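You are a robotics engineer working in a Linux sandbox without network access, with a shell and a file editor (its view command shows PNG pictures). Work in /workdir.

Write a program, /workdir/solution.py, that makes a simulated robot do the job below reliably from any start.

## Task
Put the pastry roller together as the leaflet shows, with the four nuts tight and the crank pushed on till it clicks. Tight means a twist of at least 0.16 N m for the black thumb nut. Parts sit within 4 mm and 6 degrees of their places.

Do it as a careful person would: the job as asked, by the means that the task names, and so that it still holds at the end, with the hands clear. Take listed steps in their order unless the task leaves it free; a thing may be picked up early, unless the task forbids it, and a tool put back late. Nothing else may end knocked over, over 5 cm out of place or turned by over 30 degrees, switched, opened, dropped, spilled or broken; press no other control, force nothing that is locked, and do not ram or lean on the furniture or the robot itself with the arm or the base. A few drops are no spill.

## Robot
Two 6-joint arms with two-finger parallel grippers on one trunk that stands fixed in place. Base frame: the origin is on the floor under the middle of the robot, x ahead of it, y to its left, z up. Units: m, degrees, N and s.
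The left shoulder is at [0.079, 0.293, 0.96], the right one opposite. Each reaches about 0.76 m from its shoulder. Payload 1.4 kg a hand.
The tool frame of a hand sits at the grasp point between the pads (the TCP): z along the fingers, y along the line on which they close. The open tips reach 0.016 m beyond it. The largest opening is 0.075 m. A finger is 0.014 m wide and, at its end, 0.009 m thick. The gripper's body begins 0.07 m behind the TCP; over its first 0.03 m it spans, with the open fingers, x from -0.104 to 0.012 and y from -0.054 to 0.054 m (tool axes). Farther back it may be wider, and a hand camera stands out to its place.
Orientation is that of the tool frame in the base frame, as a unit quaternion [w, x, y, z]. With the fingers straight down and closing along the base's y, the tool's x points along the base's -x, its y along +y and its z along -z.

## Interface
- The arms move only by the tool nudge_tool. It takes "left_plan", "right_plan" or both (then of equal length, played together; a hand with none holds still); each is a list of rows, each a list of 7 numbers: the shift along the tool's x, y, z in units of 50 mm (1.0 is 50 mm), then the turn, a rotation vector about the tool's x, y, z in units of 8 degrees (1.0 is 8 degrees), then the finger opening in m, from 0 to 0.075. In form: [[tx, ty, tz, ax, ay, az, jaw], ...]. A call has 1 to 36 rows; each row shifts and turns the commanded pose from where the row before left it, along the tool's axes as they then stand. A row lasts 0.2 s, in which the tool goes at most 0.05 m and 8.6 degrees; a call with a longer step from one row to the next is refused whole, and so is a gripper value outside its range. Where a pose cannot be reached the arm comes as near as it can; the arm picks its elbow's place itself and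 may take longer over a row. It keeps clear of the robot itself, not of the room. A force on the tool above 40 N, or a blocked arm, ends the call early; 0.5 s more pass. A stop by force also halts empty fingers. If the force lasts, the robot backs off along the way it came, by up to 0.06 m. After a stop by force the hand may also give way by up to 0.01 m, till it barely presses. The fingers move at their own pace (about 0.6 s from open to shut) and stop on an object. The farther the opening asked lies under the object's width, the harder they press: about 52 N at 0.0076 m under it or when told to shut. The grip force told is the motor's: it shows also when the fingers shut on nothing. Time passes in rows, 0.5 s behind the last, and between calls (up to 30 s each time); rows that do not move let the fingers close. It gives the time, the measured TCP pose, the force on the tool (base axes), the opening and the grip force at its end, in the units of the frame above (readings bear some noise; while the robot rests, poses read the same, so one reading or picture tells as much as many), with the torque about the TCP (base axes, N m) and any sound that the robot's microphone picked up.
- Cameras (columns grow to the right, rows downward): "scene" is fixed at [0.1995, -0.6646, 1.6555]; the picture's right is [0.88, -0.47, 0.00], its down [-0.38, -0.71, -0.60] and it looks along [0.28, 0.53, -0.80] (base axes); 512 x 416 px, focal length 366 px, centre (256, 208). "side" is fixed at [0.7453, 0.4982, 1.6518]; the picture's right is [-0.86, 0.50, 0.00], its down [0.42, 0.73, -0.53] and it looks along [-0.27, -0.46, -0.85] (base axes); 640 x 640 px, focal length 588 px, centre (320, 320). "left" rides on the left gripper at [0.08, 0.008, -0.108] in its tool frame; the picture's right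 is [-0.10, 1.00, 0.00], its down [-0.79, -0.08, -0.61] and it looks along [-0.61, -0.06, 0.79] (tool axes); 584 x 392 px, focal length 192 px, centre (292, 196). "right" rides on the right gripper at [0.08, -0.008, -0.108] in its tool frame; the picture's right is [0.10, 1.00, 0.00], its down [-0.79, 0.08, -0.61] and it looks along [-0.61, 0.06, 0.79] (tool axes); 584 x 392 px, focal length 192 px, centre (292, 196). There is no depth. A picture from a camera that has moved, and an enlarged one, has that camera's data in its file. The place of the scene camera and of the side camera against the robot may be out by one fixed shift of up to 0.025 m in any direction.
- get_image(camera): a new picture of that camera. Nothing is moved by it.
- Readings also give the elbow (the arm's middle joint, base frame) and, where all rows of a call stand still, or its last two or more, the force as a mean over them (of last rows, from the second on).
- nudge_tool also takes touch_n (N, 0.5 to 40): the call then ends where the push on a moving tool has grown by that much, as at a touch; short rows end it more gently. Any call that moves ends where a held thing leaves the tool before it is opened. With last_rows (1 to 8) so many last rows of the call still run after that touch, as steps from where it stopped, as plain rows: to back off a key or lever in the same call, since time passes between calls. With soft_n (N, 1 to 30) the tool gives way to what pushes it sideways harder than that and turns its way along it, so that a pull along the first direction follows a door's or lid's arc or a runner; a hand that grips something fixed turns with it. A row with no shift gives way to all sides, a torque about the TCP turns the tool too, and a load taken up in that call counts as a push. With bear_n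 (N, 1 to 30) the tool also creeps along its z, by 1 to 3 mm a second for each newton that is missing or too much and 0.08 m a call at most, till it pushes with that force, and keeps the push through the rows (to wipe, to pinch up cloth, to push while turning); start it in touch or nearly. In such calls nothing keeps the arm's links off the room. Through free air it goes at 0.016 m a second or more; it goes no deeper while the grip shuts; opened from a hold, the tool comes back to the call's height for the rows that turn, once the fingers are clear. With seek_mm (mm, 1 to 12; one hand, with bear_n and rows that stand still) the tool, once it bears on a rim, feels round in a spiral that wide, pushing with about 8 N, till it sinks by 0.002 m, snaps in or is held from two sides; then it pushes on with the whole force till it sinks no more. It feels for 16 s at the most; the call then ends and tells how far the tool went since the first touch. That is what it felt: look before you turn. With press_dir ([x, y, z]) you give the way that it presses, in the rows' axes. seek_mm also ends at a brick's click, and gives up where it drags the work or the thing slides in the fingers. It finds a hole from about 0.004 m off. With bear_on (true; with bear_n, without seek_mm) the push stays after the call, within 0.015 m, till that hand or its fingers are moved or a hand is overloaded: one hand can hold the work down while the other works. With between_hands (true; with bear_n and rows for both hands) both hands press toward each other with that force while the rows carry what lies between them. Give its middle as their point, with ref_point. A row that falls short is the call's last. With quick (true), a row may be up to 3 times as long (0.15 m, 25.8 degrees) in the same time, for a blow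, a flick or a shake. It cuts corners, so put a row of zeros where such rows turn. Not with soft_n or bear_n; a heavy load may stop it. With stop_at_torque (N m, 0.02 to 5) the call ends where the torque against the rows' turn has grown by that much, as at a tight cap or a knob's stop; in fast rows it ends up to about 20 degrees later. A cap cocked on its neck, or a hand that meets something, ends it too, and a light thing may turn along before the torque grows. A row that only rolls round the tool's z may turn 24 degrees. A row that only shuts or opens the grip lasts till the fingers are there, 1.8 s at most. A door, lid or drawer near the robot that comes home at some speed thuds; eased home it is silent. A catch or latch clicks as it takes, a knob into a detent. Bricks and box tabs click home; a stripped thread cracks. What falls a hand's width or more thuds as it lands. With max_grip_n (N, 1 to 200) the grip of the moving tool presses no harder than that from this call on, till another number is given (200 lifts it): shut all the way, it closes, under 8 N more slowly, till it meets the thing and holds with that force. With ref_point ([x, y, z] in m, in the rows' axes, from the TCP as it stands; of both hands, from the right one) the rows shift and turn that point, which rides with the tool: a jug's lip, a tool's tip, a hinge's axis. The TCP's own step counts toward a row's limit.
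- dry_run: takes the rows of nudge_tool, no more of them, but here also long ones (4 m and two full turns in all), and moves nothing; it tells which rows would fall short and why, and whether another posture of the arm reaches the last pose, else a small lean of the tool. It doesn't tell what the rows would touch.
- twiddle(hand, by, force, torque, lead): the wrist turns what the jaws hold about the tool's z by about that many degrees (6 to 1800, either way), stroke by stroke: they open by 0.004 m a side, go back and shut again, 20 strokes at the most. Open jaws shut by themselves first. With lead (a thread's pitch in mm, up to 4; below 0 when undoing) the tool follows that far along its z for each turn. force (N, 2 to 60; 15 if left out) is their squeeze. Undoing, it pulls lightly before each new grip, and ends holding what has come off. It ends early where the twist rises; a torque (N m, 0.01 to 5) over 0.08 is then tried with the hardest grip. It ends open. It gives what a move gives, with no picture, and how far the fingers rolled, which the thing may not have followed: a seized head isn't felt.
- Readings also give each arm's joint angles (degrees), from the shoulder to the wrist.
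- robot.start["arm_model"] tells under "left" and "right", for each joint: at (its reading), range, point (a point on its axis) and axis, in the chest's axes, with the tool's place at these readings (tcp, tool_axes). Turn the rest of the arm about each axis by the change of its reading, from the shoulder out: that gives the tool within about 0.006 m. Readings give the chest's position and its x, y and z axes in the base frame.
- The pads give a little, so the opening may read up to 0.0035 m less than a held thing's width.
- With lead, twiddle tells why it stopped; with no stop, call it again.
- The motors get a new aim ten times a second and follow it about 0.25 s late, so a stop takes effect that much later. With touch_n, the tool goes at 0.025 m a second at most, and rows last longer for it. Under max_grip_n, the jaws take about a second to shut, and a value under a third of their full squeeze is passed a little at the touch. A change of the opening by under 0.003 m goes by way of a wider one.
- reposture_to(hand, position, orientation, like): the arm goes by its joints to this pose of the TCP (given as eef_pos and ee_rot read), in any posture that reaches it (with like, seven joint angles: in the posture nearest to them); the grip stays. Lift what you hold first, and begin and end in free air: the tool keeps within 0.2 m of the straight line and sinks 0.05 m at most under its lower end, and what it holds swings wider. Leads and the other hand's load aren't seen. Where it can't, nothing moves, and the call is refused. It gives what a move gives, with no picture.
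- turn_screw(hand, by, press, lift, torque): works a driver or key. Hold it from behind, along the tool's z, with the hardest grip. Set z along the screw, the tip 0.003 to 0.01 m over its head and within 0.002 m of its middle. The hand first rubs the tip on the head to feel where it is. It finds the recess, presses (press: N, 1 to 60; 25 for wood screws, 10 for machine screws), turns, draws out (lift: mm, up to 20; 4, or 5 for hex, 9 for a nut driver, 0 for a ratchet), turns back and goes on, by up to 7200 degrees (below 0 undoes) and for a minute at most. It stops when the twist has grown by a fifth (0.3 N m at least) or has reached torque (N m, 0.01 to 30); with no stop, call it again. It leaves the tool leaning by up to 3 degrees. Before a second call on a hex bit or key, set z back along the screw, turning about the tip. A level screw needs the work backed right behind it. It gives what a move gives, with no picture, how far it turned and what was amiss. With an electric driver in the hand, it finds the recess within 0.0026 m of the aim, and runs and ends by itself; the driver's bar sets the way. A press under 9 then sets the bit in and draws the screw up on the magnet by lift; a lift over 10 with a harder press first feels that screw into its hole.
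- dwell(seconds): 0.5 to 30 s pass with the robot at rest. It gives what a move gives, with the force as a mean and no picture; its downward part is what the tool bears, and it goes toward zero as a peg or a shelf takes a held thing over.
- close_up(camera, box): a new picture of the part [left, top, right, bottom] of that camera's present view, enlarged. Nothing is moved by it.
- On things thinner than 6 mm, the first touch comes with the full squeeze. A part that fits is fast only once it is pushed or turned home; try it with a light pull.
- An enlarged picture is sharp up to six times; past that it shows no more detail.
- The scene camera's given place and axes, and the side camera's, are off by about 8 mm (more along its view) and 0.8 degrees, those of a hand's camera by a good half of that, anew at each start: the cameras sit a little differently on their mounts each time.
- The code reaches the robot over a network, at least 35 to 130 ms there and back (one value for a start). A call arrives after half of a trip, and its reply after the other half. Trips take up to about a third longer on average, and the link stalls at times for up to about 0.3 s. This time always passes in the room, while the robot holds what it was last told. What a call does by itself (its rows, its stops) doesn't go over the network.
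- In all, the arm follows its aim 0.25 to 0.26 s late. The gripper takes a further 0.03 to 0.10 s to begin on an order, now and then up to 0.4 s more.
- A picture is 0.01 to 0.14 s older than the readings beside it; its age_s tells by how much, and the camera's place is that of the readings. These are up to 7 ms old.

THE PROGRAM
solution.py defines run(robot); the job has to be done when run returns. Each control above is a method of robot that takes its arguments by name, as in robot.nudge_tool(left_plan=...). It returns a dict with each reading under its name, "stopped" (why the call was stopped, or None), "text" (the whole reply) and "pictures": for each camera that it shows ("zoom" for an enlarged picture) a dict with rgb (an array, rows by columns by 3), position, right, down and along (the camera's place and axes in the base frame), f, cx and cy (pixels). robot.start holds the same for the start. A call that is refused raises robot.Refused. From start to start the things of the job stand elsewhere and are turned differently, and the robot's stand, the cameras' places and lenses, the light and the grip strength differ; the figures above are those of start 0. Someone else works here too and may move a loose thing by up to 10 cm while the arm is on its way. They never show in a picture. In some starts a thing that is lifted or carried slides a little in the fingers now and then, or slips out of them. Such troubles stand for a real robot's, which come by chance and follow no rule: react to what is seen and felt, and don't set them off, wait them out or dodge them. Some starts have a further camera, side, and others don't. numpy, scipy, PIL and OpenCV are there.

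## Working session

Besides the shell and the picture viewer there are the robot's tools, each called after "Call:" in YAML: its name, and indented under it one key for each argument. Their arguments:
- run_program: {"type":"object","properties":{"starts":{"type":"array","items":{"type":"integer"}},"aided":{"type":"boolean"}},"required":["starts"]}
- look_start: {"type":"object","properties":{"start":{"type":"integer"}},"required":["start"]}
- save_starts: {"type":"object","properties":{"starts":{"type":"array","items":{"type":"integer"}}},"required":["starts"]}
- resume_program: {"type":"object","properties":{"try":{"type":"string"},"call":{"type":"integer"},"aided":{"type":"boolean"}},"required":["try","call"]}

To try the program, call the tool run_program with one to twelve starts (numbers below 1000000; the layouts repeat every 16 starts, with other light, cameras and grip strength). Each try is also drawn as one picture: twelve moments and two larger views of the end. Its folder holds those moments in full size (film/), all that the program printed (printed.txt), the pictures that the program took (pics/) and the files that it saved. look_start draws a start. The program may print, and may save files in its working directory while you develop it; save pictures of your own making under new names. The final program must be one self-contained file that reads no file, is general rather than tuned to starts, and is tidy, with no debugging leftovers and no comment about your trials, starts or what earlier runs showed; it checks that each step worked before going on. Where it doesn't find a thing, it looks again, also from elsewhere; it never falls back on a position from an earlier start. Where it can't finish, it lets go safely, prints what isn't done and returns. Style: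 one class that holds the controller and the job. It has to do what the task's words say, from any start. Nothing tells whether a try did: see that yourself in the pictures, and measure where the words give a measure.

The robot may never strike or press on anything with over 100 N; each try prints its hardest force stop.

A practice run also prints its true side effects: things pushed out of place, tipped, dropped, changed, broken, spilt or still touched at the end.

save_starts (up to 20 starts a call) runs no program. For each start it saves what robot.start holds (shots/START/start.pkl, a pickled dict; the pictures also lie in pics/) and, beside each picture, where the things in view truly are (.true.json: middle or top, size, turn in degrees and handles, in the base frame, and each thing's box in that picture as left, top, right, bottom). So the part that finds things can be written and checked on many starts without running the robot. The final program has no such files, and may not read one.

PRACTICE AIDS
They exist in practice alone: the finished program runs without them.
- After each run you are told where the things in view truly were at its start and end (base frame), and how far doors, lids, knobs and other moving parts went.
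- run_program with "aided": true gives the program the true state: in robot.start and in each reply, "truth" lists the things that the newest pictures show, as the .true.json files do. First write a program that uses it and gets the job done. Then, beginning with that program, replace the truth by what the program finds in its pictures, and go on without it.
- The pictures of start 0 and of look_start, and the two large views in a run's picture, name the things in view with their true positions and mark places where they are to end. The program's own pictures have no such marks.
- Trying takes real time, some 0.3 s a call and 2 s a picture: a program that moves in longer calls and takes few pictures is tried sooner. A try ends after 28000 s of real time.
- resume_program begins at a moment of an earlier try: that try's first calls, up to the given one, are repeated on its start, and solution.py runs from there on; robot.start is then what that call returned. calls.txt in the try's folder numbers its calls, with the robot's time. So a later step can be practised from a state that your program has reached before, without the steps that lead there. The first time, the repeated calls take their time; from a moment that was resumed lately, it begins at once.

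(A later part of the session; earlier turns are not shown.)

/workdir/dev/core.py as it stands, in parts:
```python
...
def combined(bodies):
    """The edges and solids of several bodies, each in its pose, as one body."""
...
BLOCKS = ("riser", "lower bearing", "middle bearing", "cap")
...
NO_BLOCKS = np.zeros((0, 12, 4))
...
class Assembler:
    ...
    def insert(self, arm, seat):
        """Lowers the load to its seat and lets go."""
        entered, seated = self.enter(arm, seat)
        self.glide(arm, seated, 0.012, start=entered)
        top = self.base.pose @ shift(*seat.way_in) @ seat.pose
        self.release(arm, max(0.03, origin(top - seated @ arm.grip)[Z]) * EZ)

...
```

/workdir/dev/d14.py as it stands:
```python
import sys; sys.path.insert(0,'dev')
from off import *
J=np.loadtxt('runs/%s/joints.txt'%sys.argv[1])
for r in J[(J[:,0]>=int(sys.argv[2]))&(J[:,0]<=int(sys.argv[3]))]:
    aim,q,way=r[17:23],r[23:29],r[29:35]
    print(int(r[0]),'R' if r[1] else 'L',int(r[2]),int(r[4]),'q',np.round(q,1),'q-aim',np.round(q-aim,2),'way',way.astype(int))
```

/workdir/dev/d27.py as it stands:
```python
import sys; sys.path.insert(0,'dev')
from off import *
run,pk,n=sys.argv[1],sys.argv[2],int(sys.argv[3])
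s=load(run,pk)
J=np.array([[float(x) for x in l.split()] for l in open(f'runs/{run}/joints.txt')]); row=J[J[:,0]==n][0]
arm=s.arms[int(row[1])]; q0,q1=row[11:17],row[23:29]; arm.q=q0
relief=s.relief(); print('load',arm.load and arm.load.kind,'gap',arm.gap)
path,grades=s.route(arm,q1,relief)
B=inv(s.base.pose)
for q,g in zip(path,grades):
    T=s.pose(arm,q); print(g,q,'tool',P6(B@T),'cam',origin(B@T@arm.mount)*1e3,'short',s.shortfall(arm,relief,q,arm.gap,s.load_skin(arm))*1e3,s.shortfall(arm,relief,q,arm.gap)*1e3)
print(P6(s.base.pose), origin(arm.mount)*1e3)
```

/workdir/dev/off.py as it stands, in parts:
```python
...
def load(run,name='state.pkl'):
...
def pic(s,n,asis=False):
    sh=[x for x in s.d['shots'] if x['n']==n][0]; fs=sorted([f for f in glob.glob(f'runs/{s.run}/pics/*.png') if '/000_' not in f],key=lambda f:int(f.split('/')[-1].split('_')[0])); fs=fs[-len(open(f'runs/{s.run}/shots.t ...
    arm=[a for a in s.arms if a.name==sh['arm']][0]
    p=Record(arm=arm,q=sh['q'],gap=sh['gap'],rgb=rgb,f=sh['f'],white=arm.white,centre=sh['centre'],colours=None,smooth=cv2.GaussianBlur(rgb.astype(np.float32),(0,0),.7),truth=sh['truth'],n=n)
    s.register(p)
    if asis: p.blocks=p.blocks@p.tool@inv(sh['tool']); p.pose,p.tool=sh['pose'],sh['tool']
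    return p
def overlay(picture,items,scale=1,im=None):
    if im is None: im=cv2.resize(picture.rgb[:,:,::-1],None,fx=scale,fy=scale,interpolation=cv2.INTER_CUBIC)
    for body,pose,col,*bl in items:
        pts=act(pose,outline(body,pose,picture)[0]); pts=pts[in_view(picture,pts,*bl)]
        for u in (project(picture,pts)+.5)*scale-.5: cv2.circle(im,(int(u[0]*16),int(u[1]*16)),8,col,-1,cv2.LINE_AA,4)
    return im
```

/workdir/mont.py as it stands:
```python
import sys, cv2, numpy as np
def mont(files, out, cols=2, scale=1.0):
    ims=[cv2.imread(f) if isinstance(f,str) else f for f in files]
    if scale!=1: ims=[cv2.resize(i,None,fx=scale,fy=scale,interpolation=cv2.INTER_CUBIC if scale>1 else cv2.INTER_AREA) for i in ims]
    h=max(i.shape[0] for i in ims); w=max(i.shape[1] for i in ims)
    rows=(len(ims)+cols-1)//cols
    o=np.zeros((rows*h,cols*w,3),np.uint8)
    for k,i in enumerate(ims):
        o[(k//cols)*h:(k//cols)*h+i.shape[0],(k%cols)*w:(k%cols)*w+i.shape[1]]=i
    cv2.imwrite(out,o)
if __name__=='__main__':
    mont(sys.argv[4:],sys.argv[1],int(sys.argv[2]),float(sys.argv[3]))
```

```bash
cd /workdir; export OMP_NUM_THREADS=1; cat > /tmp/t.py <<'E'
import sys; sys.path.insert(0,'dev')
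from off import *
s=load('051_start105','back800.pkl')
built=[t for t in s.things if t.home]
body=combined([(s.base.body,np.eye(4))]+[(t.body,t.seat) for t in built if t.kind in BLOCKS])
ims=[]
for n in (769,772,777,779,785,786):
    p=pic(s,n); im=overlay(p,[(body,s.base.pose,(255,0,255),NO_BLOCKS)]+[(t.body,t.pose,(0,255,255),NO_BLOCKS) for t in built if 'roller' in t.kind]); cv2.imwrite(f'/tmp/a{n}.jpg',im)
E
python3 /tmp/t.py; python3 mont.py /tmp/m.jpg 3 1.0 /tmp/a769.jpg /tmp/a772.jpg /tmp/a777.jpg /tmp/a779.jpg /tmp/a785.jpg /tmp/a786.jpg; python3 dev/d14.py 051_start105 764 773; python3 dev/d27.py 051_start105 s15.pkl 771 | cut -c1-200
```

```text
764 R 1 5 q [ 24.   10.1 147.   23.5  -1.5 -65.7] q-aim [-0.02 -0.48 -0.26  0.53  0.19  0.01] way [-1  1  1 -1 -1 -1]
765 R 1 1 q [ 24.   10.1 147.   23.5  -1.5 -65.7] q-aim [-0.02 -0.48 -0.26  0.53  0.19  0.01] way [-1  1  1 -1 -1 -1]
766 R 1 1 q [ 24.   10.1 147.   23.5  -1.5 -65.7] q-aim [-0.02 -0.48 -0.26  0.53  0.19  0.01] way [-1  1  1 -1 -1 -1]
767 R 1 2 q [ 24.1  10.1 147.1  22.8  -1.3 -65.7] q-aim [ 0.08 -0.48 -0.16 -0.17  0.39  0.01] way [-1  1  1 -1 -1 -1]
768 R 1 3 q [ 24.    4.  144.2  32.1  -1.4 -65.8] q-aim [-0.02  0.72  0.24 -0.33  0.29 -0.09] way [-1 -1 -1  1 -1 -1]
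770 R 1 4 q [ 24.    4.  144.1  32.9  -1.6 -66. ] q-aim [-0.02  0.72  0.14  0.47  0.09 -0.29] way [-1 -1 -1  1 -1 -1]
771 R 1 33 q [-19.2  26.2  95.8  41.8  -4.7  -4.3] q-aim [ 0.16 -0.76 -0.31  0.16  0.23 -0.43] way [-1  1  1 -1 -1  1]
773 R 1 2 q [-19.5  27.6  97.4  39.6  -4.5  -4.6] q-aim [ 0.25 -0.69 -0.38  0.17 -0.1   0.26] way [-1  1  1 -1  1 -1]
load None gap 0.0117
2 [ 24.    4.  144.1  32.9  -1.6 -66. ] tool [   2.4  102.    68.5 -179.3  178.9] cam [-80.79  90.01 179.46] short [-25.74  -6.92  39.33  51.68] [-25.74  -6.92  39.33  51.68]
2 [ 24.     1.91 142.97  36.12  -1.6  -66.  ] tool [   2.3  102.1   79.4 -179.3  178.9] cam [-80.84  90.14 190.37] short [-36.65 -17.83  28.39  40.74] [-36.65 -17.83  28.39  40.74]
2 [ 24.    -0.02 141.73  39.29  -1.6  -66.  ] tool [   2.3  102.2   90.3 -179.3  178.9] cam [-80.9   90.28 201.28] short [-47.57 -28.75  17.46  29.81] [-47.57 -28.75  17.46  29.81]
2 [ 24.    -1.78 140.38  42.4   -1.6  -66.  ] tool [   2.2  102.4  101.2 -179.3  178.9] cam [-80.96  90.42 212.18] short [-58.48 -39.65   6.53  18.88] [-58.48 -39.65   6.53  18.88]
3 [ 24.    -3.39 138.93  45.46  -1.6  -66.  ] tool [   2.2  102.5  112.1 -179.3  178.9] cam [-81.02  90.56 223.09] short [-69.39 -50.56  -4.4    7.95] [-69.39 -50.56  -4.4    7.95]
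4 [ 24.    -4.83 137.38  48.45  -1.6  -66.  ] tool [   2.1  102.6  123.  -179.3  178.9] cam [-81.09  90.71 233.99] short [-80.31 -61.47 -15.32  -2.98] [-80.31 -61.47 -15.32  -2.98]
4 [ 24.    -6.12 135.74  51.39  -1.6  -66.  ] tool [   2.1  102.7  133.9 -179.3  178.9] cam [-81.15  90.86 244.9 ] short [-91.22 -72.29 -26.24 -13.9 ] [-91.22 -72.29 -26.24 -13.9 ]
4 [ 24.    -7.27 134.01  54.26  -1.6  -66.  ] tool [   2.   102.9  144.9 -179.3  179. ] cam [-81.22  91.02 255.8 ] short [-102.13  -83.2   -37.16  -24.82] [-102.13  -83.2   -37.16  -24.82]
4 [ 24.    -8.27 132.19  57.08  -1.6  -66.  ] tool [   1.9  103.   155.8 -179.3  179. ] cam [-81.28  91.18 266.71] short [-113.04  -94.1   -48.08  -35.74] [-113.04  -94.1   -48.08  -35.74]
4 [ 24.    -9.12 130.29  59.84  -1.6  -66.  ] tool [   1.9  103.2  166.7 -179.3  179. ] cam [-81.35  91.33 277.61] short [-123.95 -105.01  -58.99  -46.66] [-123.95 -105.01  -58.99  -46.66]
4 [ 24.    -9.85 128.3   62.54  -1.6  -66.  ] tool [   1.8  103.3  177.6 -179.3  179. ] cam [-81.42  91.49 288.51] short [-134.85 -115.92  -69.91  -57.57] [-134.85 -115.92  -69.91  -57.57]
4 [ 24.   -10.45 126.24  65.2   -1.6  -66.  ] tool [   1.7  103.5  188.5 -179.3  179. ] cam [-81.49  91.65 299.42] short [-145.76 -126.82  -80.82  -68.48] [-145.76 -126.82  -80.82  -68.48]
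4 [ 24.   -10.92 124.1   67.82  -1.6  -66.  ] tool [   1.7  103.6  199.4 -179.3  179. ] cam [-81.55  91.82 310.32] short [-156.66 -137.73  -91.73  -79.39] [-156.66 -137.73  -91.73  -79.39]
4 [ 22.83  -9.95 123.32  67.17  -1.68 -64.33] tool [  0.   98.6 199.2 177.9 179.3] cam [-84.13  91.79 309.88] short [-141.14  -99.3   -92.13  -75.57] [-141.14  -99.3   -92.13  -75.57]
4 [ 21.66  -8.99 122.52  66.53  -1.77 -62.66] tool [ -1.8  93.6 199.1 175.  179.4] cam [-86.62  91.79 309.4 ] short [-103.33  -99.78  -92.68  -58.71] [-103.33  -99.78  -92.68  -58.71]
4 [ 20.5   -8.03 121.72  65.92  -1.85 -61.  ] tool [ -3.7  88.6 198.9 172.2 179.2] cam [-89.01  91.78 308.87] short [-103.74 -100.16  -74.9   -53.3 ] [-103.74 -100.16  -74.9   -53.3 ]
4 [ 19.33  -7.08 120.9   65.32  -1.94 -59.33] tool [ -5.9  83.6 198.7 169.4 178.8] cam [-91.32  91.78 308.29] short [-99.34 -82.3  -71.42 -53.6 ] [-99.34 -82.3  -71.42 -53.6 ]
4 [ 18.16  -6.13 120.06  64.74  -2.02 -57.66] tool [ -8.1  78.5 198.6 166.5 178.4] cam [-93.55  91.76 307.66] short [-90.08 -82.72 -71.62 -47.98] [-90.08 -82.72 -71.62 -47.98]
4 [ 16.99  -5.19 119.22  64.18  -2.1  -55.99] tool [-10.6  73.5 198.4 163.7 177.9] cam [-95.69  91.72 307.  ] short [-90.1  -82.86 -68.08 -48.08] [-90.1  -82.86 -68.08 -48.08]
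4 [ 15.83  -4.25 118.36  63.63  -2.19 -54.33] tool [-13.2  68.4 198.2 160.9 177.5] cam [-97.75  91.64 306.29] short [-90.41 -82.99 -71.89 -53.52] [-90.41 -82.99 -71.89 -53.52]
4 [ 14.66  -3.31 117.49  63.1   -2.27 -52.66] tool [-16.   63.4 198.  158.1 177. ] cam [-99.74  91.53 305.54] short [-90.82 -86.53 -71.7  -34.24] [-90.82 -86.53 -71.7  -34.24]
4 [ 13.49  -2.38 116.61  62.59  -2.35 -50.99] tool [-18.9  58.3 197.8 155.2 176.6] cam [-101.66   91.36  304.76] short [-90.37 -83.6  -63.91 -25.38] [-90.37 -83.6  -63.91 -25.38]
4 [ 12.32  -1.45 115.71  62.09  -2.44 -49.32] tool [-22.   53.3 197.7 152.4 176.1] cam [-103.5    91.14  303.94] short [-82.17 -75.56 -49.04 -23.18] [-82.17 -75.56 -49.04 -23.18]
4 [ 11.16  -0.52 114.8   61.61  -2.52 -47.66] tool [-25.3  48.2 197.5 149.6 175.7] cam [-105.29   90.85  303.09] short [-79.22 -63.93 -37.27  -5.02] [-79.22 -63.93 -37.27  -5.02]
4 [  9.99   0.4  113.88  61.14  -2.61 -45.99] tool [-28.7  43.2 197.3 146.8 175.2] cam [-107.02   90.49  302.21] short [-59.59 -48.74 -37.21  -4.31] [-59.59 -48.74 -37.21  -4.31]
4 [  8.82   1.32 112.95  60.69  -2.69 -44.32] tool [-32.3  38.2 197.1 144.  174.7] cam [-108.7    90.04  301.3 ] short [-47.66 -44.16 -16.68  -4.11] [-47.66 -44.16 -16.68  -4.11]
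4 [  7.65   2.24 112.    60.25  -2.77 -42.65] tool [-36.1  33.2 197.  141.2 174.3] cam [-110.34   89.51  300.36] short [-47.6  -43.5  -15.91  -3.13] [-47.6  -43.5  -15.91  -3.13]
4 [  6.49   3.15 111.04  59.84  -2.86 -40.99] tool [-40.1  28.2 196.8 138.3 173.8] cam [-111.95   88.88  299.4 ] short [-46.37 -23.32 -15.71  -2.88] [-46.37 -23.32 -15.71  -2.88]
4 [  5.32   4.07 110.06  59.43  -2.94 -39.32] tool [-44.2  23.2 196.6 135.5 173.4] cam [-113.53   88.16  298.41] short [-44.64 -23.14 -14.68  -2.05] [-44.64 -23.14 -14.68  -2.05]
4 [  4.15   4.98 109.07  59.04  -3.02 -37.65] tool [-48.6  18.3 196.5 132.7 172.9] cam [-115.09   87.32  297.41] short [-43.81 -22.31 -14.47  -1.82] [-43.81 -22.31 -14.47  -1.82]
4 [  2.98   5.89 108.07  58.67  -3.11 -35.98] tool [-53.1  13.4 196.3 129.9 172.4] cam [-116.64   86.38  296.39] short [-43.62 -22.12 -13.61  -1.61] [-43.62 -22.12 -13.61  -1.61]
4 [  1.82   6.8  107.05  58.31  -3.19 -34.32] tool [-57.8   8.6 196.2 127.1 172. ] cam [-118.19   85.32  295.36] short [-43.43 -33.76 -13.41  -1.41] [-43.43 -33.76 -13.41  -1.41]
4 [  0.65   7.71 106.02  57.97  -3.28 -32.65] tool [-62.7   3.8 196.  124.3 171.5] cam [-119.76   84.14  294.31] short [-32.49 -24.19 -13.23  -1.23] [-32.49 -24.19 -13.23  -1.23]
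4 [ -0.52   8.62 104.97  57.64  -3.36 -30.98] tool [-67.8  -1.  195.9 121.5 171.1] cam [-121.34   82.84  293.26] short [-27.64 -23.49 -13.06  -1.06] [-27.64 -23.49 -13.06  -1.06]
4 [ -1.69   9.53 103.91  57.33  -3.44 -29.31] tool [-73.   -5.7 195.8 118.7 170.6] cam [-122.96   81.41  292.19] short [-26.95 -22.61 -12.91  -0.91] [-26.95 -22.61 -12.91  -0.91]
4 [ -2.85  10.44 102.84  57.03  -3.53 -27.65] tool [-78.5 -10.3 195.7 115.9 170.2] cam [-124.61   79.86  291.13] short [-26.1  -21.72 -13.72  -0.78] [-26.1  -21.72 -13.72  -0.78]
4 [ -4.02  11.35 101.74  56.75  -3.61 -25.98] tool [-84.1 -14.9 195.6 113.  169.7] cam [-126.32   78.18  290.06] short [-25.17 -20.64 -12.67  -0.67] [-25.17 -20.64 -12.67  -0.67]
4 [ -5.19  12.26 100.63  56.48  -3.69 -24.31] tool [-90.  -19.4 195.5 110.2 169.3] cam [-128.09   76.37  288.99] short [-25.52 -20.59 -12.58  -0.58] [-25.52 -20.59 -12.58  -0.58]
4 [ -6.36  13.18  99.51  56.23  -3.78 -22.64] tool [-96.  -23.9 195.4 107.4 168.8] cam [-129.93   74.43  287.93] short [-25.58 -20.55 -12.51  -0.51] [-25.58 -20.55 -12.51  -0.51]
4 [ -7.52  14.09  98.36  56.    -3.86 -20.98] tool [-102.3  -28.2  195.4  104.6  168.3] cam [-131.86   72.37  286.88] short [-41.17 -27.18 -12.46  -0.46] [-41.17 -27.18 -12.46  -0.46]
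4 [ -8.69  15.01  97.2   55.77  -3.95 -19.31] tool [-108.7  -32.5  195.3  101.7  167.9] cam [-133.88   70.18  285.83] short [-64.59 -61.09 -15.26  -0.43] [-64.59 -61.09 -15.26  -0.43]
4 [ -9.86  15.93  96.02  55.57  -4.03 -17.64] tool [-115.4  -36.7  195.3   98.9  167.4] cam [-136.02   67.86  284.8 ] short [-92.4  -72.4  -53.28  -0.43] [-92.4  -72.4  -53.28  -0.43]
4 [-11.03  16.85  94.82  55.38  -4.11 -15.97] tool [-122.2  -40.8  195.3   96.1  167. ] cam [-138.27   65.43  283.78] short [-94.62 -88.88 -70.   -18.67] [-94.62 -88.88 -70.   -18.67]
4 [-12.19  17.78  93.6   55.21  -4.2  -14.31] tool [-129.2  -44.8  195.3   93.2  166.5] cam [-140.64   62.87  282.78] short [-93.19 -89.69 -82.69 -47.87] [-93.19 -89.69 -82.69 -47.87]
4 [-13.36  18.71  92.37  55.05  -4.28 -12.64] tool [-136.5  -48.6  195.3   90.3  166.1] cam [-143.17   60.21  281.79] short [-93.31 -89.81 -82.81 -57.29] [-93.31 -89.81 -82.81 -57.29]
4 [-14.53  19.65  91.11  54.91  -4.36 -10.97] tool [-143.9  -52.4  195.3   87.5  165.6] cam [-145.84   57.43  280.83] short [-94.5  -89.98 -82.98 -70.98] [-94.5  -89.98 -82.98 -70.98]
4 [-15.7   20.59  89.82  54.79  -4.45  -9.3 ] tool [-151.6  -56.   195.4   84.6  165.2] cam [-148.67   54.55  279.9 ] short [-94.23 -90.73 -83.18 -71.18] [-94.23 -90.73 -83.18 -71.18]
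4 [-16.86  21.53  88.52  54.68  -4.53  -7.64] tool [-159.4  -59.5  195.5   81.7  164.7] cam [-151.68   51.58  279.  ] short [-94.33 -90.69 -83.69 -71.44] [-94.33 -90.69 -83.69 -71.44]
4 [-18.03  22.49  87.19  54.59  -4.62  -5.97] tool [-167.4  -62.8  195.6   78.9  164.3] cam [-154.87   48.52  278.12] short [-94.38 -90.88 -83.88 -71.88] [-94.38 -90.88 -83.88 -71.88]
4 [-19.2   23.45  85.83  54.52  -4.7   -4.3 ] tool [-175.7  -66.   195.7   76.   163.8] cam [-158.25   45.37  277.28] short [-94.57 -91.07 -84.07 -72.07] [-94.57 -91.07 -84.07 -72.07]
4 [-19.2   23.71  87.75  52.34  -4.7   -4.3 ] tool [-175.6  -66.1  185.7   76.   163.8] cam [-158.22   45.27  267.27] short [-84.57 -81.07 -74.07 -62.07] [-84.57 -81.07 -74.07 -62.07]
4 [-19.2   24.05  89.56  50.19  -4.7   -4.3 ] tool [-175.6  -66.2  175.7   76.   163.9] cam [-158.18   45.16  257.27] short [-74.56 -71.06 -64.06 -52.06] [-74.56 -71.06 -64.06 -52.06]
4 [-19.2   24.48  91.26  48.06  -4.7   -4.3 ] tool [-175.6  -66.3  165.7   76.   163.9] cam [-158.14   45.05  247.26] short [-64.55 -61.05 -54.05 -42.05] [-64.55 -61.05 -54.05 -42.05]
4 [-19.2   24.98  92.87  45.96  -4.7   -4.3 ] tool [-175.5  -66.4  155.6   76.   163.9] cam [-158.1    44.95  237.26] short [-54.53 -51.03 -44.03 -32.03] [-54.53 -51.03 -44.03 -32.03]
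4 [-19.2   25.55  94.38  43.87  -4.7   -4.3 ] tool [-175.5  -66.5  145.6   76.   163.9] cam [-158.07   44.84  227.25] short [-44.52 -41.02 -34.02 -22.02] [-44.52 -41.02 -34.02 -22.02]
4 [-19.2  26.2  95.8  41.8  -4.7  -4.3] tool [-175.4  -66.6  135.6   76.   163.9] cam [-158.03   44.74  217.24] short [-34.5 -31.  -24.  -12. ] [-34.5 -31.  -24.  -12. ]
[ 360.3 -252.8  743.    92.9    0. ] [  85.18   -9.98 -109.63]
```

View /tmp/m.jpg

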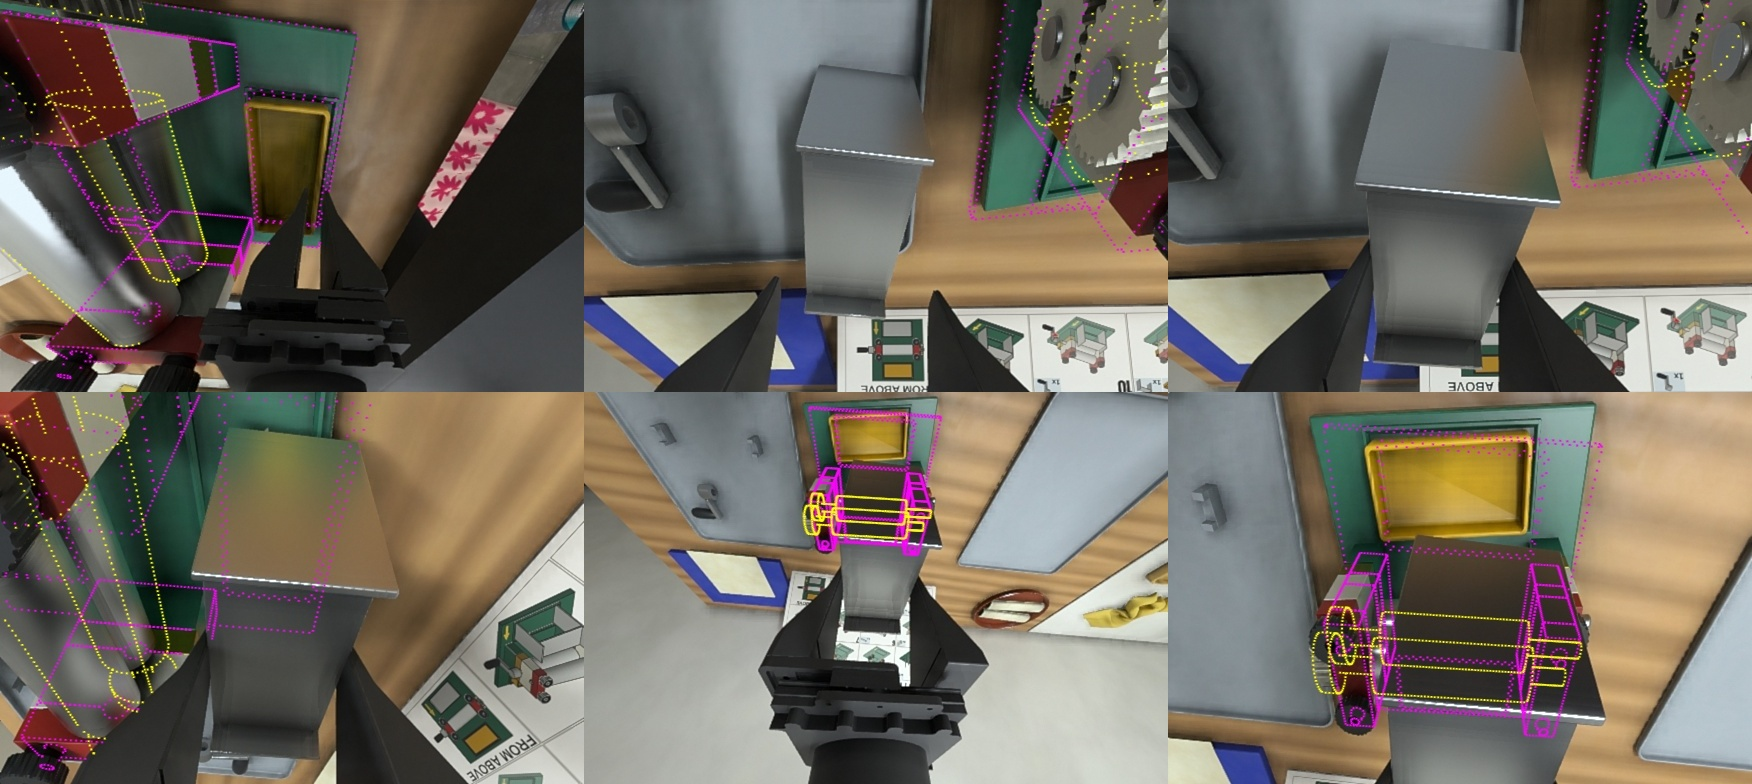

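```bash
cd /workdir; cat runs/051_start106/printed.txt | cut -c1-200; dev/L 051_start106 525 700 "settle|shut|glide" | cut -c1-150
```

```text
[579] the nut is not on the base
[677] the nut is not tight
[860] the nut is not where it was
[872] the nut is not where it was
[881] the nut is not where it was
[1019] the nut is not where it was
[1066] the nut is not where it was
[1077] the nut is not where it was
[1175] the nut is not where it was
Stopped because no grasp for the nut is within reach. Not done: 1 x nut, 1 x pan, 1 x feed table, 1 x crank
[526 1130] release nut [-260.6 -182.1 4.4 0.3 0.4]
[529 1133] sight nut pic 529 merit 0.49 score 0.49 share 1.00 moved [-2.1 -0.9 1. -0.3 0.2 -0. ] 
[533 1146] sight nut pic 533 merit 0.79 score 0.79 share 1.00 moved [-1.4 -2.5 0.3 -0.2 -0.4 0. ] 
[533 1146] PICK nut right cost 10.5 skew 0 gap 48 tool [394. 210.4 773.8 -135.2 142.9] grip [4.7 -2.7 24.1]
[539 1153] inspect nut pic 539 merit 0.88 score 0.88 share 1.00 gap 26.7 moved [-3. 0.1 -2.9 0.9 -0.4 -0.7] 
[541 1157] inspect nut pic 541 merit 0.86 score 0.86 share 1.00 gap 26.7 moved [0.2 0. -0.3 0.4 0.2 -0.3] 
[542 1157] SWAY [-1.6 1.9 0.1 -0.1 -0.2 -0.5]
[544 1160] base right pic 544 score 0.35 share 0.41 innov [-4.1 3.9 0.9 -0. 0.1 -0.1] -> [508.93 -87.8 744.79 -105.33] 
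[549 1163] inspect nut pic 549 merit 0.86 score 0.86 share 1.00 gap 26.7 moved [-0.1 0. 0.1 -0. -0.2 0. ] 
[550 1163] base right pic 550 score 0.31 share 0.33 innov [-3.7 3.7 0.8 -0. 0.1 -0. ] -> [510.08 -87.06 745.22 -105.33] 
[555 1167] inspect nut pic 555 merit 0.86 score 0.86 share 1.00 gap 26.7 moved [0. 0. -0. -0.1 0.2 0.1] 
[556 1167] SWAY [1.1 -2.6 -0.2 0.3 0.1 0.4]
[558 1169] base right pic 558 score 0.62 share 0.34 innov [-4.4 2.1 2.4 -0.2 -0.1 -0.2] -> [511.29 -86.12 745.39 -105.36] 
[563 1173] inspect nut pic 563 merit 0.85 score 0.85 share 1.00 gap 26.7 moved [-0.1 -0. -0. -0.1 0. 0.1] 
[564 1173] base right pic 564 score 0.58 share 0.37 innov [-6. 2. 2.8 0.1 0. 0. ] -> [511.98 -85.34 746.06 -105.38] 
[572 1189] release nut [-67. 30.9 137.7 -75.7 4.2]
[573 1190] NOTE heard thud
[575 1192] base right pic 575 score 0.35 share 0.34 innov [0.7 1.7 -1. -0. -0.2 0.3] -> [512.43 -85.34 745.93 -105.29] 
[577 1196] base right pic 577 score 0.52 share 0.69 innov [1.8 -3.2 1.8 -0.3 -0.2 -0.4] -> [512.24 -85.29 745.5 -105.42] 
[579 1201] base right pic 579 score 0.35 share 0.34 innov [2.4 -4. 1. -0.4 -0.2 0. ] -> [511.98 -85.39 745.23 -105.42] 
[579 1201] SETBACK the nut is not on the base
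[585 1211] search nut 3 [650.7 -12.2 750.6 -0.8 12.8] 0.49
[585 1211] REFIND nut [555.2 -30.6 879.8 179. 2.9] -> [652. -11.3 747.4 -1. 11.8] 
[585 1211] STEP 12 nut
[589 1250] sight nut pic 589 merit 0.52 score 0.53 share 1.00 moved [5.1 -8.6 6.2 -0.2 -0.1 -0. ] 
[589 1250] PICK nut left cost 23.8 skew 0 gap 48 tool [223.9 210.5 772.1 180. 172.6] grip [1.2 0. 25.9]
[595 1260] inspect nut pic 595 merit 0.65 score 0.65 share 1.00 gap 26.3 moved [0.2 -0.1 2.2 -0.5 1.1 -0.1] 
[597 1268] release nut [-98. -191.1 -0.6 -14.7 0.3]
[600 1270] sight nut pic 600 merit 0.61 score 0.63 share 1.00 moved [-0.4 -1. 0.6 0.2 0.3 -0. ] 
[605 1289] sight nut pic 605 merit 0.76 score 0.83 share 1.00 moved [-2.4 -2.8 -1.2 0.1 -0. -0. ] 
[605 1289] PICK nut right cost 10.6 skew 0 gap 48 tool [356.8 60.4 768.8 -44.7 142.7] grip [1.4 5.3 24.1]
[610 1296] inspect nut pic 610 merit 0.87 score 0.87 share 1.00 gap 26.3 moved [0.3 -0.1 1.9 -0.3 -0.6 0.2] 
[612 1301] inspect nut pic 612 merit 0.86 score 0.86 share 1.00 gap 26.3 moved [-0.1 -0. 0.2 0. 0.4 -0. ] 
[613 1301] SWAY [4.7 -3.6 -0.5 0.8 0.5 1.3]
[615 1303] base right pic 615 score 0.65 share 0.33 innov [-0.4 1.3 0.5 -0.1 -0.2 -0.1] -> [512.5 -85.15 745.2 -105.43] 
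[619 1306] inspect nut pic 619 merit 0.88 score 0.88 share 1.00 gap 26.3 moved [-0.1 0.1 0.2 -0.1 -0.5 0. ] 
[620 1306] base right pic 620 score 0.61 share 0.34 innov [-0.7 1.9 1.7 0.1 -0.1 -0.1] -> [512.95 -84.87 745.04 -105.44] 
[625 1322] inspect nut pic 625 merit 0.89 score 0.89 share 1.00 gap 26.3 moved [-0.1 -0. 0.2 0.1 0.3 -0.1] 
[626 1322] base right pic 626 score 0.63 share 0.35 innov [0.1 -0.5 0.1 -0.1 -0.2 0.1] -> [513.03 -84.8 745. -105.42] 
[631 1338] inspect nut pic 631 merit 0.89 score 0.89 share 1.00 gap 26.3 moved [0. 0. 0. 0. 0.1 -0. ] 
[632 1338] base right pic 632 score 0.65 share 0.35 innov [1.3 -1.5 -0.6 -0.1 -0.2 -0. ] -> [512.83 -84.93 745.03 -105.42] 
[637 1342] inspect nut pic 637 merit 0.89 score 0.89 share 1.00 gap 26.3 moved [0.1 0. -0.2 0. -0.1 -0. ] 
[638 1342] base right pic 638 score 0.63 share 0.33 innov [2.1 -3.2 -1.3 -0.1 -0.2 -0. ] -> [512.11 -85.2 745.21 -105.42] 
[643 1346] inspect nut pic 643 merit 0.89 score 0.89 share 1.00 gap 26.3 moved [-0. -0. 0. -0. -0.1 0. ] 
[644 1346] base right pic 644 score 0.63 share 0.38 innov [0.2 -3. -0.3 -0.1 -0.1 0.1] -> [511.51 -85.04 745.29 -105.39] 
[647 1347] inspect nut pic 647 merit 0.89 score 0.89 share 1.00 gap 26.3 moved [0. -0. 0. -0.1 -0. 0.1] 
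[648 1347] base right pic 648 score 0.63 share 0.38 innov [0. -2.7 -0.7 -0.1 -0.1 0.1] -> [510.97 -84.87 745.37 -105.36] 
[656 1363] release nut [-70.2 22.8 143.6 -170.7 0.7]
[659 1365] base right pic 659 score 0.63 share 0.22 innov [-2.4 -1.8 2.5 -0.1 0. -0.3] -> [510.83 -84.02 745.19 -105.44] 
[659 1365] SEATED nut [0.2 -0.4 8.2 0.3 -0.3 0. ] merits [0.23 0.67]
[662 1372] base right pic 662 score 0.67 share 0.37 innov [0.9 1.2 0.2 -0.1 -0.3 0. ] -> [511.25 -84.05 745.22 -105.43] 
[669 1381] stroke 28 (28, False) T [0.0, -0.23, 0.02] F [-5.2, -2.5, 0.0] gap 26.0
[677 1392] base right pic 677 score 0.65 share 0.48 innov [-1.8 -1.6 0.6 -0. -0. 0.2] -> [511.05 -83.51 745.17 -105.36] 
[677 1392] SEATED nut [-0.3 0.8 7.6 0.1 -0.3 0. ] merits [0.26 0.7 ]
[677 1392] SETBACK the nut is not tight
[677 1392] STEP 12 nut
[678 1392] base right pic 678 score 0.65 share 0.48 innov [-0.4 -1.9 -0.2 -0.1 -0.2 0.2] -> [510.82 -83.27 745.1 -105.3 ] 
[678 1392] SEATED nut [-0.4 0.8 7.6 0.2 -0.4 0. ] merits [0.27 0.68]
[681 1395] SWAY [0.5 -2.5 1.9 0.3 0.1 0.1]
[683 1397] base right pic 683 score 0.67 share 0.36 innov [-1.8 0.4 0.8 0. -0.1 0.1] -> [511.04 -82.76 745.15 -105.24] 
[689 1406] stroke 27 (27, False) T [0.01, 0.18, 0.07] F [0.1, -1.0, 3.1] gap 26.3
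[694 1416] stroke 27 (27, False) T [0.09, -0.06, 0.09] F [-4.4, -4.0, -1.5] gap 26.7
[700 1428] stroke 27 (27, False) T [-0.09, -0.01, 0.05] F [-3.2, -3.4, -0.2] gap 26.2
```

```bash
cd /workdir; dev/L 051_start106 0 2000 | grep -E "STEP|SETBACK|DRAG|REFIND|STOPPED.*force|NOTE|PICK|thing" | cut -c1-170; dev/L 051_start106 556 575 ; python3 dev/d14.py 051_start106 556 574
```

```text
[62 145] thing base [507.4 -86.3 739.9 -104.9 0. ] 0.00 0.00
[62 145] thing cap [502.5 173.5 744.5 89.8 0.7] 0.62 0.00
[62 145] thing cap [577.1 76.2 740.2 77. 0.7] 0.59 0.00
[62 145] thing lower bearing [373.6 337.3 744.3 76.4 1.5] 0.65 0.00
[62 145] thing lower bearing [516. 224.4 744.3 68. 0.5] 0.59 0.00
[62 145] thing riser [390. 174.2 745.1 89.7 1.6] 0.65 0.00
[62 145] thing riser [263.5 32.9 740.4 18.5 0.7] 0.59 0.00
[62 145] thing pan [434.7 -313.8 745.6 89.7 1.6] 0.72 0.00
[62 145] thing middle bearing [430.3 82. 740.6 104.5 0.9] 0.56 0.00
[62 145] thing middle bearing [496.6 313.2 744.4 3.2 0.9] 0.50 0.00
[62 145] thing short roller [352.1 -373. 767.7 -90.2 0.6] 0.57 0.05
[62 145] thing long roller [275.9 -372.2 767.6 -90.1 0.8] 0.51 0.37
[62 145] thing crank [440.3 -412.9 756.6 -89.8 3.6] 0.57 0.00
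[62 145] thing nut [292.8 335. 744. 0. 0.2] 0.58 0.00
[62 145] thing nut [217.7 219. 740. -0. 0. ] 0.54 0.00
[62 145] thing nut [292.5 -45.3 740. -0.1 0.2] 0.52 0.00
[62 145] thing nut [233.8 435. 740. 0. 0.2] 0.48 0.00
[62 145] thing feed table [579.7 -272.3 741.9 14.2 2. ] 0.65 0.00
[62 145] thing tray [398.5 264.7 739.9 -1.1 0. ] 0.00 0.00
[62 145] thing tray [397.6 -370.9 739.9 0. 0. ] 0.00 0.00
[62 145] thing cradle [352.1 -373. 767.7 -90.2 0.6] 0.00 0.00
[62 145] thing cradle [275.9 -372.2 767.6 -90.1 0.8] 0.00 0.00
[66 184] PICK cap left cost 20.2 skew 0 gap 42 tool [571.2 72.4 761.7 167.1 149.4] grip [0. 4.5 23.3]
[77 213] STEP 0 riser
[81 231] PICK riser right cost 10.2 skew 0 gap 42 tool [269.7 3.5 783.1 -70.9 172.2] grip [-0. -29.2 44.4]
[100 255] STEP 1 riser
[104 266] PICK riser left cost 12.6 skew 0 gap 42 tool [359.6 171.1 781.4 -179.9 141.8] grip [0. 33.5 42.6]
[126 300] STEP 2 lower bearing
[130 315] PICK lower bearing left cost 15.4 skew 0 gap 42 tool [346.5 339. 760.5 165.5 135.4] grip [0. 34.4 21.9]
[147 338] STEP 3 lower bearing
[150 345] PICK lower bearing left cost 11.6 skew 0 gap 42 tool [499.8 226.7 764.5 157.5 142.7] grip [0. 19.5 22.6]
[170 368] STEP 4 long roller
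[174 382] PICK long roller right cost 5.6 skew 0 gap 59 tool [275.9 -371.6 775.5 -91.8 163.8] grip [-0.7 1.1 8.6]
[211 416] STEP 5 middle bearing
[214 425] PICK middle bearing right cost 4.1 skew 0 gap 42 tool [428.6 80.8 778.9 -166.1 157.2] grip [0. 3.4 40.3]
[231 445] STEP 6 middle bearing
[235 458] PICK middle bearing left cost 7.7 skew 0 gap 42 tool [495.3 317. 779.9 92.9 142.2] grip [0. 5.5 39.1]
[252 480] STEP 7 short roller
[256 493] PICK short roller right cost 2.5 skew 0 gap 59 tool [351.7 -357.1 774.5 -93. 156.7] grip [-14.6 1.1 8.2]
[275 515] STEP 8 cap
[278 522] PICK cap right cost 5.9 skew 0 gap 42 tool [313.4 -131.5 765.2 -105.2 172.6] grip [-0. -1.2 24.4]
[295 542] STEP 9 cap
[299 553] PICK cap left cost 11.7 skew 0 gap 42 tool [473.3 168. 766.4 179.3 149.3] grip [0. 32.5 23.3]
[319 574] STEP 10 nut
[323 589] PICK nut right cost 5.8 skew 0 gap 48 tool [292.4 -47.7 766.5 -165. 172.7] grip [-1.1 -0.3 22.9]
[359 638] NOTE right hand out of reach, approached as far as the arm can row 2 (row 2: joint 4 at its end (1 is at the shoulder); short by 0.012 m and 3.0 degrees)
[429 836] STEP 11 nut
[432 847] PICK nut right cost 17.3 skew 0 gap 48 tool [291.8 328.4 775.9 -105.7 134.6] grip [-1.6 -6.1 23.4]
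[515 1081] STEP 12 nut
[519 1114] PICK nut left cost 16.3 skew 0 gap 48 tool [241.1 428.5 765.8 -105. 179.3] grip [-0. -0. 23.]
[533 1146] PICK nut right cost 10.5 skew 0 gap 48 tool [394. 210.4 773.8 -135.2 142.9] grip [4.7 -2.7 24.1]
[573 1190] NOTE heard thud
[579 1201] SETBACK the nut is not on the base
[585 1211] REFIND nut [555.2 -30.6 879.8 179. 2.9] -> [652. -11.3 747.4 -1. 11.8] 
[585 1211] STEP 12 nut
[589 1250] PICK nut left cost 23.8 skew 0 gap 48 tool [223.9 210.5 772.1 180. 172.6] grip [1.2 0. 25.9]
[605 1289] PICK nut right cost 10.6 skew 0 gap 48 tool [356.8 60.4 768.8 -44.7 142.7] grip [1.4 5.3 24.1]
[677 1392] SETBACK the nut is not tight
[677 1392] STEP 12 nut
[856 1711] STEP 13 nut
[856 1711] DRAG nut [652. -11.3 747.4 -1. 11.8]
[860 1736] SETBACK the nut is not where it was
[869 1757] REFIND nut [652. -11.3 747.4 -1. 11.8] -> [655.4 -10.1 749.1 -1.6 15.7] 
[869 1757] STEP 13 nut
[872 1772] SETBACK the nut is not where it was
[878 1789] REFIND nut [655.4 -10.1 749.1 -1.6 15.7] -> [650.4 -9.7 752.4 -2. 12.6] 
[878 1789] STEP 13 nut
[881 1812] SETBACK the nut is not where it was
[970 1996] REFIND nut [650.4 -9.7 752.4 -2. 12.6] -> [656.9 -18.7 747.6 -144.5 47.5] 
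[970 1996] STEP 13 nut
[970 1996] DRAG nut [656.9 -18.7 747.6 -144.5 47.5]
[1016 2103] REFIND nut [589.8 42.2 749.3 -146.5 45.9] -> [651.7 -12.6 754.2 1.6 16.1] 
[1019 2122] SETBACK the nut is not where it was
[1063 2214] REFIND nut [651.7 -12.6 754.2 1.6 16.1] -> [650.9 -11.3 761. -1.2 17.5] 
[1063 2214] STEP 13 nut
[1066 2233] SETBACK the nut is not where it was
[1074 2248] REFIND nut [650.9 -11.3 761. -1.2 17.5] -> [654.6 -12.9 757.3 -1.3 18.8] 
[1074 2248] STEP 13 nut
[1077 2266] SETBACK the nut is not where it was
[1171 2468] REFIND nut [654.6 -12.9 757.3 -1.3 18.8] -> [650.5 -11.1 753.4 -0.9 15.6] 
[1171 2468] STEP 13 nut
[1171 2468] DRAG nut [650.5 -11.1 753.4 -0.9 15.6]
[1175 2491] SETBACK the nut is not where it was
[1226 2603] REFIND nut [650.5 -11.1 753.4 -0.9 15.6] -> [546.7 -333.7 767.7 -172.6 90.1] 
[1226 2603] STEP 13 nut
[1226 2603] DRAG nut [546.7 -333.7 767.7 -172.6 90.1]
[1231 2626] STOPPED nudge_tool stopped in row 3 (right hand): the force on the tool passed its limit at 40 N (the readings are from after the stop); the commanded pose is
[1327 2831] REFIND nut [517.5 -386.6 768.9 -170.5 90.6] -> [517.5 -386.6 768.9 -170.5 90.6] 
[556 1167] SWAY [1.1 -2.6 -0.2 0.3 0.1 0.4]
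[558 1169] base right pic 558 score 0.62 share 0.34 innov [-4.4 2.1 2.4 -0.2 -0.1 -0.2] -> [511.29 -86.12 745.39 -105.36] 
[559 1170] glide True off [2.6 1.3 11.8 2.1 -1.5 -1.9] F [-0.4, 0.2, -0.3]
[560 1171] glide True off [-0.7 0.5 -10. 0.2 -0.4 -0.2] F [2.3, -1.3, 3.2]
[561 1172] glide True off [-1.9 -0. -9.8 0.1 -0.3 -0.2] F [2.7, 0.6, -1.1]
[562 1173] glide True off [-0.4 0.3 9.3 1.6 -0.8 -1.2] F [4.8, 1.6, 0.7]
[562 1173] settle 4 [5.3 0.7 1.8 0.3 -0.4 -0.5] -> [-5.8 0.7 -7.2 1.6 -0.8 -1.2]
[563 1173] inspect nut pic 563 merit 0.85 score 0.85 share 1.00 gap 26.7 moved [-0.1 -0. -0. -0.1 0. 0.1] 
[564 1173] base right pic 564 score 0.58 share 0.37 innov [-6. 2. 2.8 0.1 0. 0. ] -> [511.98 -85.34 746.06 -105.38] 
[565 1174] glide True off [-1.4 -0.4 -7.4 0.5 -0.3 -0.6] F [-1.5, -1.3, -0.9]
[566 1175] glide True off [2.2 1.4 12.1 2.1 -1.5 -1.5] F [0.3, -0.6, 0.0]
[567 1176] glide True off [-2.4 0.6 -9.6 0.1 -0.2 -0.2] F [0.9, 0.7, -0.1]
[568 1177] glide True off [1.6 1.4 10.3 2. -1.5 -1.6] F [3.8, 1.0, 0.7]
[568 1177] settle 4 [-3.2 0.6 -8.1 1.3 -0.8 -0.8] -> [-7.5 -1.2 -7.2 2. -1.5 -1.6]
[569 1179] glide True off [0.9 -1.5 8. 0.5 -0.3 -0.4] F [-5.9, -1.0, -0.1]
[571 1188] glide True off [1.5 -6.8 -19.1 -0.1 -1.6 1. ] F [3.4, 0.7, -0.5]
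[572 1189] glide True off [-1.6 -7.9 -9.1 -2.1 -2.6 2.4] F [2.4, 0.1, -0.5]
[572 1189] release nut [-67. 30.9 137.7 -75.7 4.2]
[573 1190] NOTE heard thud
[575 1192] base right pic 575 score 0.35 share 0.34 innov [0.7 1.7 -1. -0. -0.2 0.3] -> [512.43 -85.34 745.93 -105.29] 
559 R 1 1 q [ 23.9  59.2  29.7  62.8 -32.4 -52.9] q-aim [-0.41  0.14 -0.43  0.58 -0.27 -0.48] way [ 1 -1 -1 -1  1  1]
560 R 1 1 q [ 23.9  61.   30.7  62.6 -32.6 -52.6] q-aim [-0.41  0.32 -1.53  0.54 -0.48 -0.4 ] way [ 1  1  1 -1  1  1]
561 R 1 1 q [ 23.9  60.6  31.4  62.5 -32.6 -52.7] q-aim [-0.41  1.85 -0.96  0.44 -0.66 -0.07] way [ 1 -1  1 -1  1 -1]
562 R 1 1 q [ 24.   59.4  29.6  63.6 -32.1 -52.6] q-aim [-0.31  1.41 -1.14  0.63 -0.35  0.03] way [ 1 -1 -1  1  1 -1]
565 R 1 1 q [ 24.2  59.7  32.5  61.4 -32.2 -52.7] q-aim [-0.27  0.23  0.01  0.16 -0.01 -0.07] way [ 1  1  1 -1 -1 -1]
566 R 1 1 q [ 24.2  59.1  29.7  62.4 -32.2 -52.4] q-aim [-0.27 -0.39 -0.82  0.15  0.03 -0.26] way [ 1  1 -1  1 -1  1]
567 R 1 1 q [ 24.3  60.4  31.6  62.  -32.3 -52.5] q-aim [-0.17  0.27 -0.53  0.23 -0.03  0.05] way [ 1  1  1 -1 -1 -1]
568 R 1 1 q [ 24.2  58.5  31.3  61.5 -32.3 -52.5] q-aim [ 0.03  0.22  0.24 -0.68 -0.03  0.1 ] way [-1 -1 -1  1 -1 -1]
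569 R 1 7 q [ 24.   61.1  29.9  62.7 -32.2 -52.7] q-aim [-0.14 -1.27 -0.09 -0.28 -0.35 -0.05] way [-1  1 -1  1  1 -1]
570 R 1 32 q [37.1 61.3 26.2 62.5 35.  63.5] q-aim [-0.26 -4.87  1.2  -6.71  1.07  0.01] way [ 1  1 -1  1  1  1]
571 R 1 7 q [36.9 58.9 35.7 60.7 34.8 63.4] q-aim [-0.46  0.86 -0.15 -1.96  0.87 -0.1 ] way [ 1 -1  1 -1  1  1]
572 R 1 5 q [37.  52.  50.3 50.3 34.8 63.4] q-aim [-0.36 -0.86  0.04 -2.42  0.87 -0.12] way [ 1  1 -1  1  1  1]
573 R 1 2 q [37.  52.1 50.6 51.1 34.4 63.4] q-aim [-0.36 -0.76  0.34 -1.62  0.47 -0.12] way [ 1  1 -1  1  1  1]
574 R 1 3 q [37.  52.5 42.8 59.  34.2 63.3] q-aim [-0.36 -1.78  2.04 -1.79  0.27 -0.22] way [ 1  1 -1  1  1  1]
```

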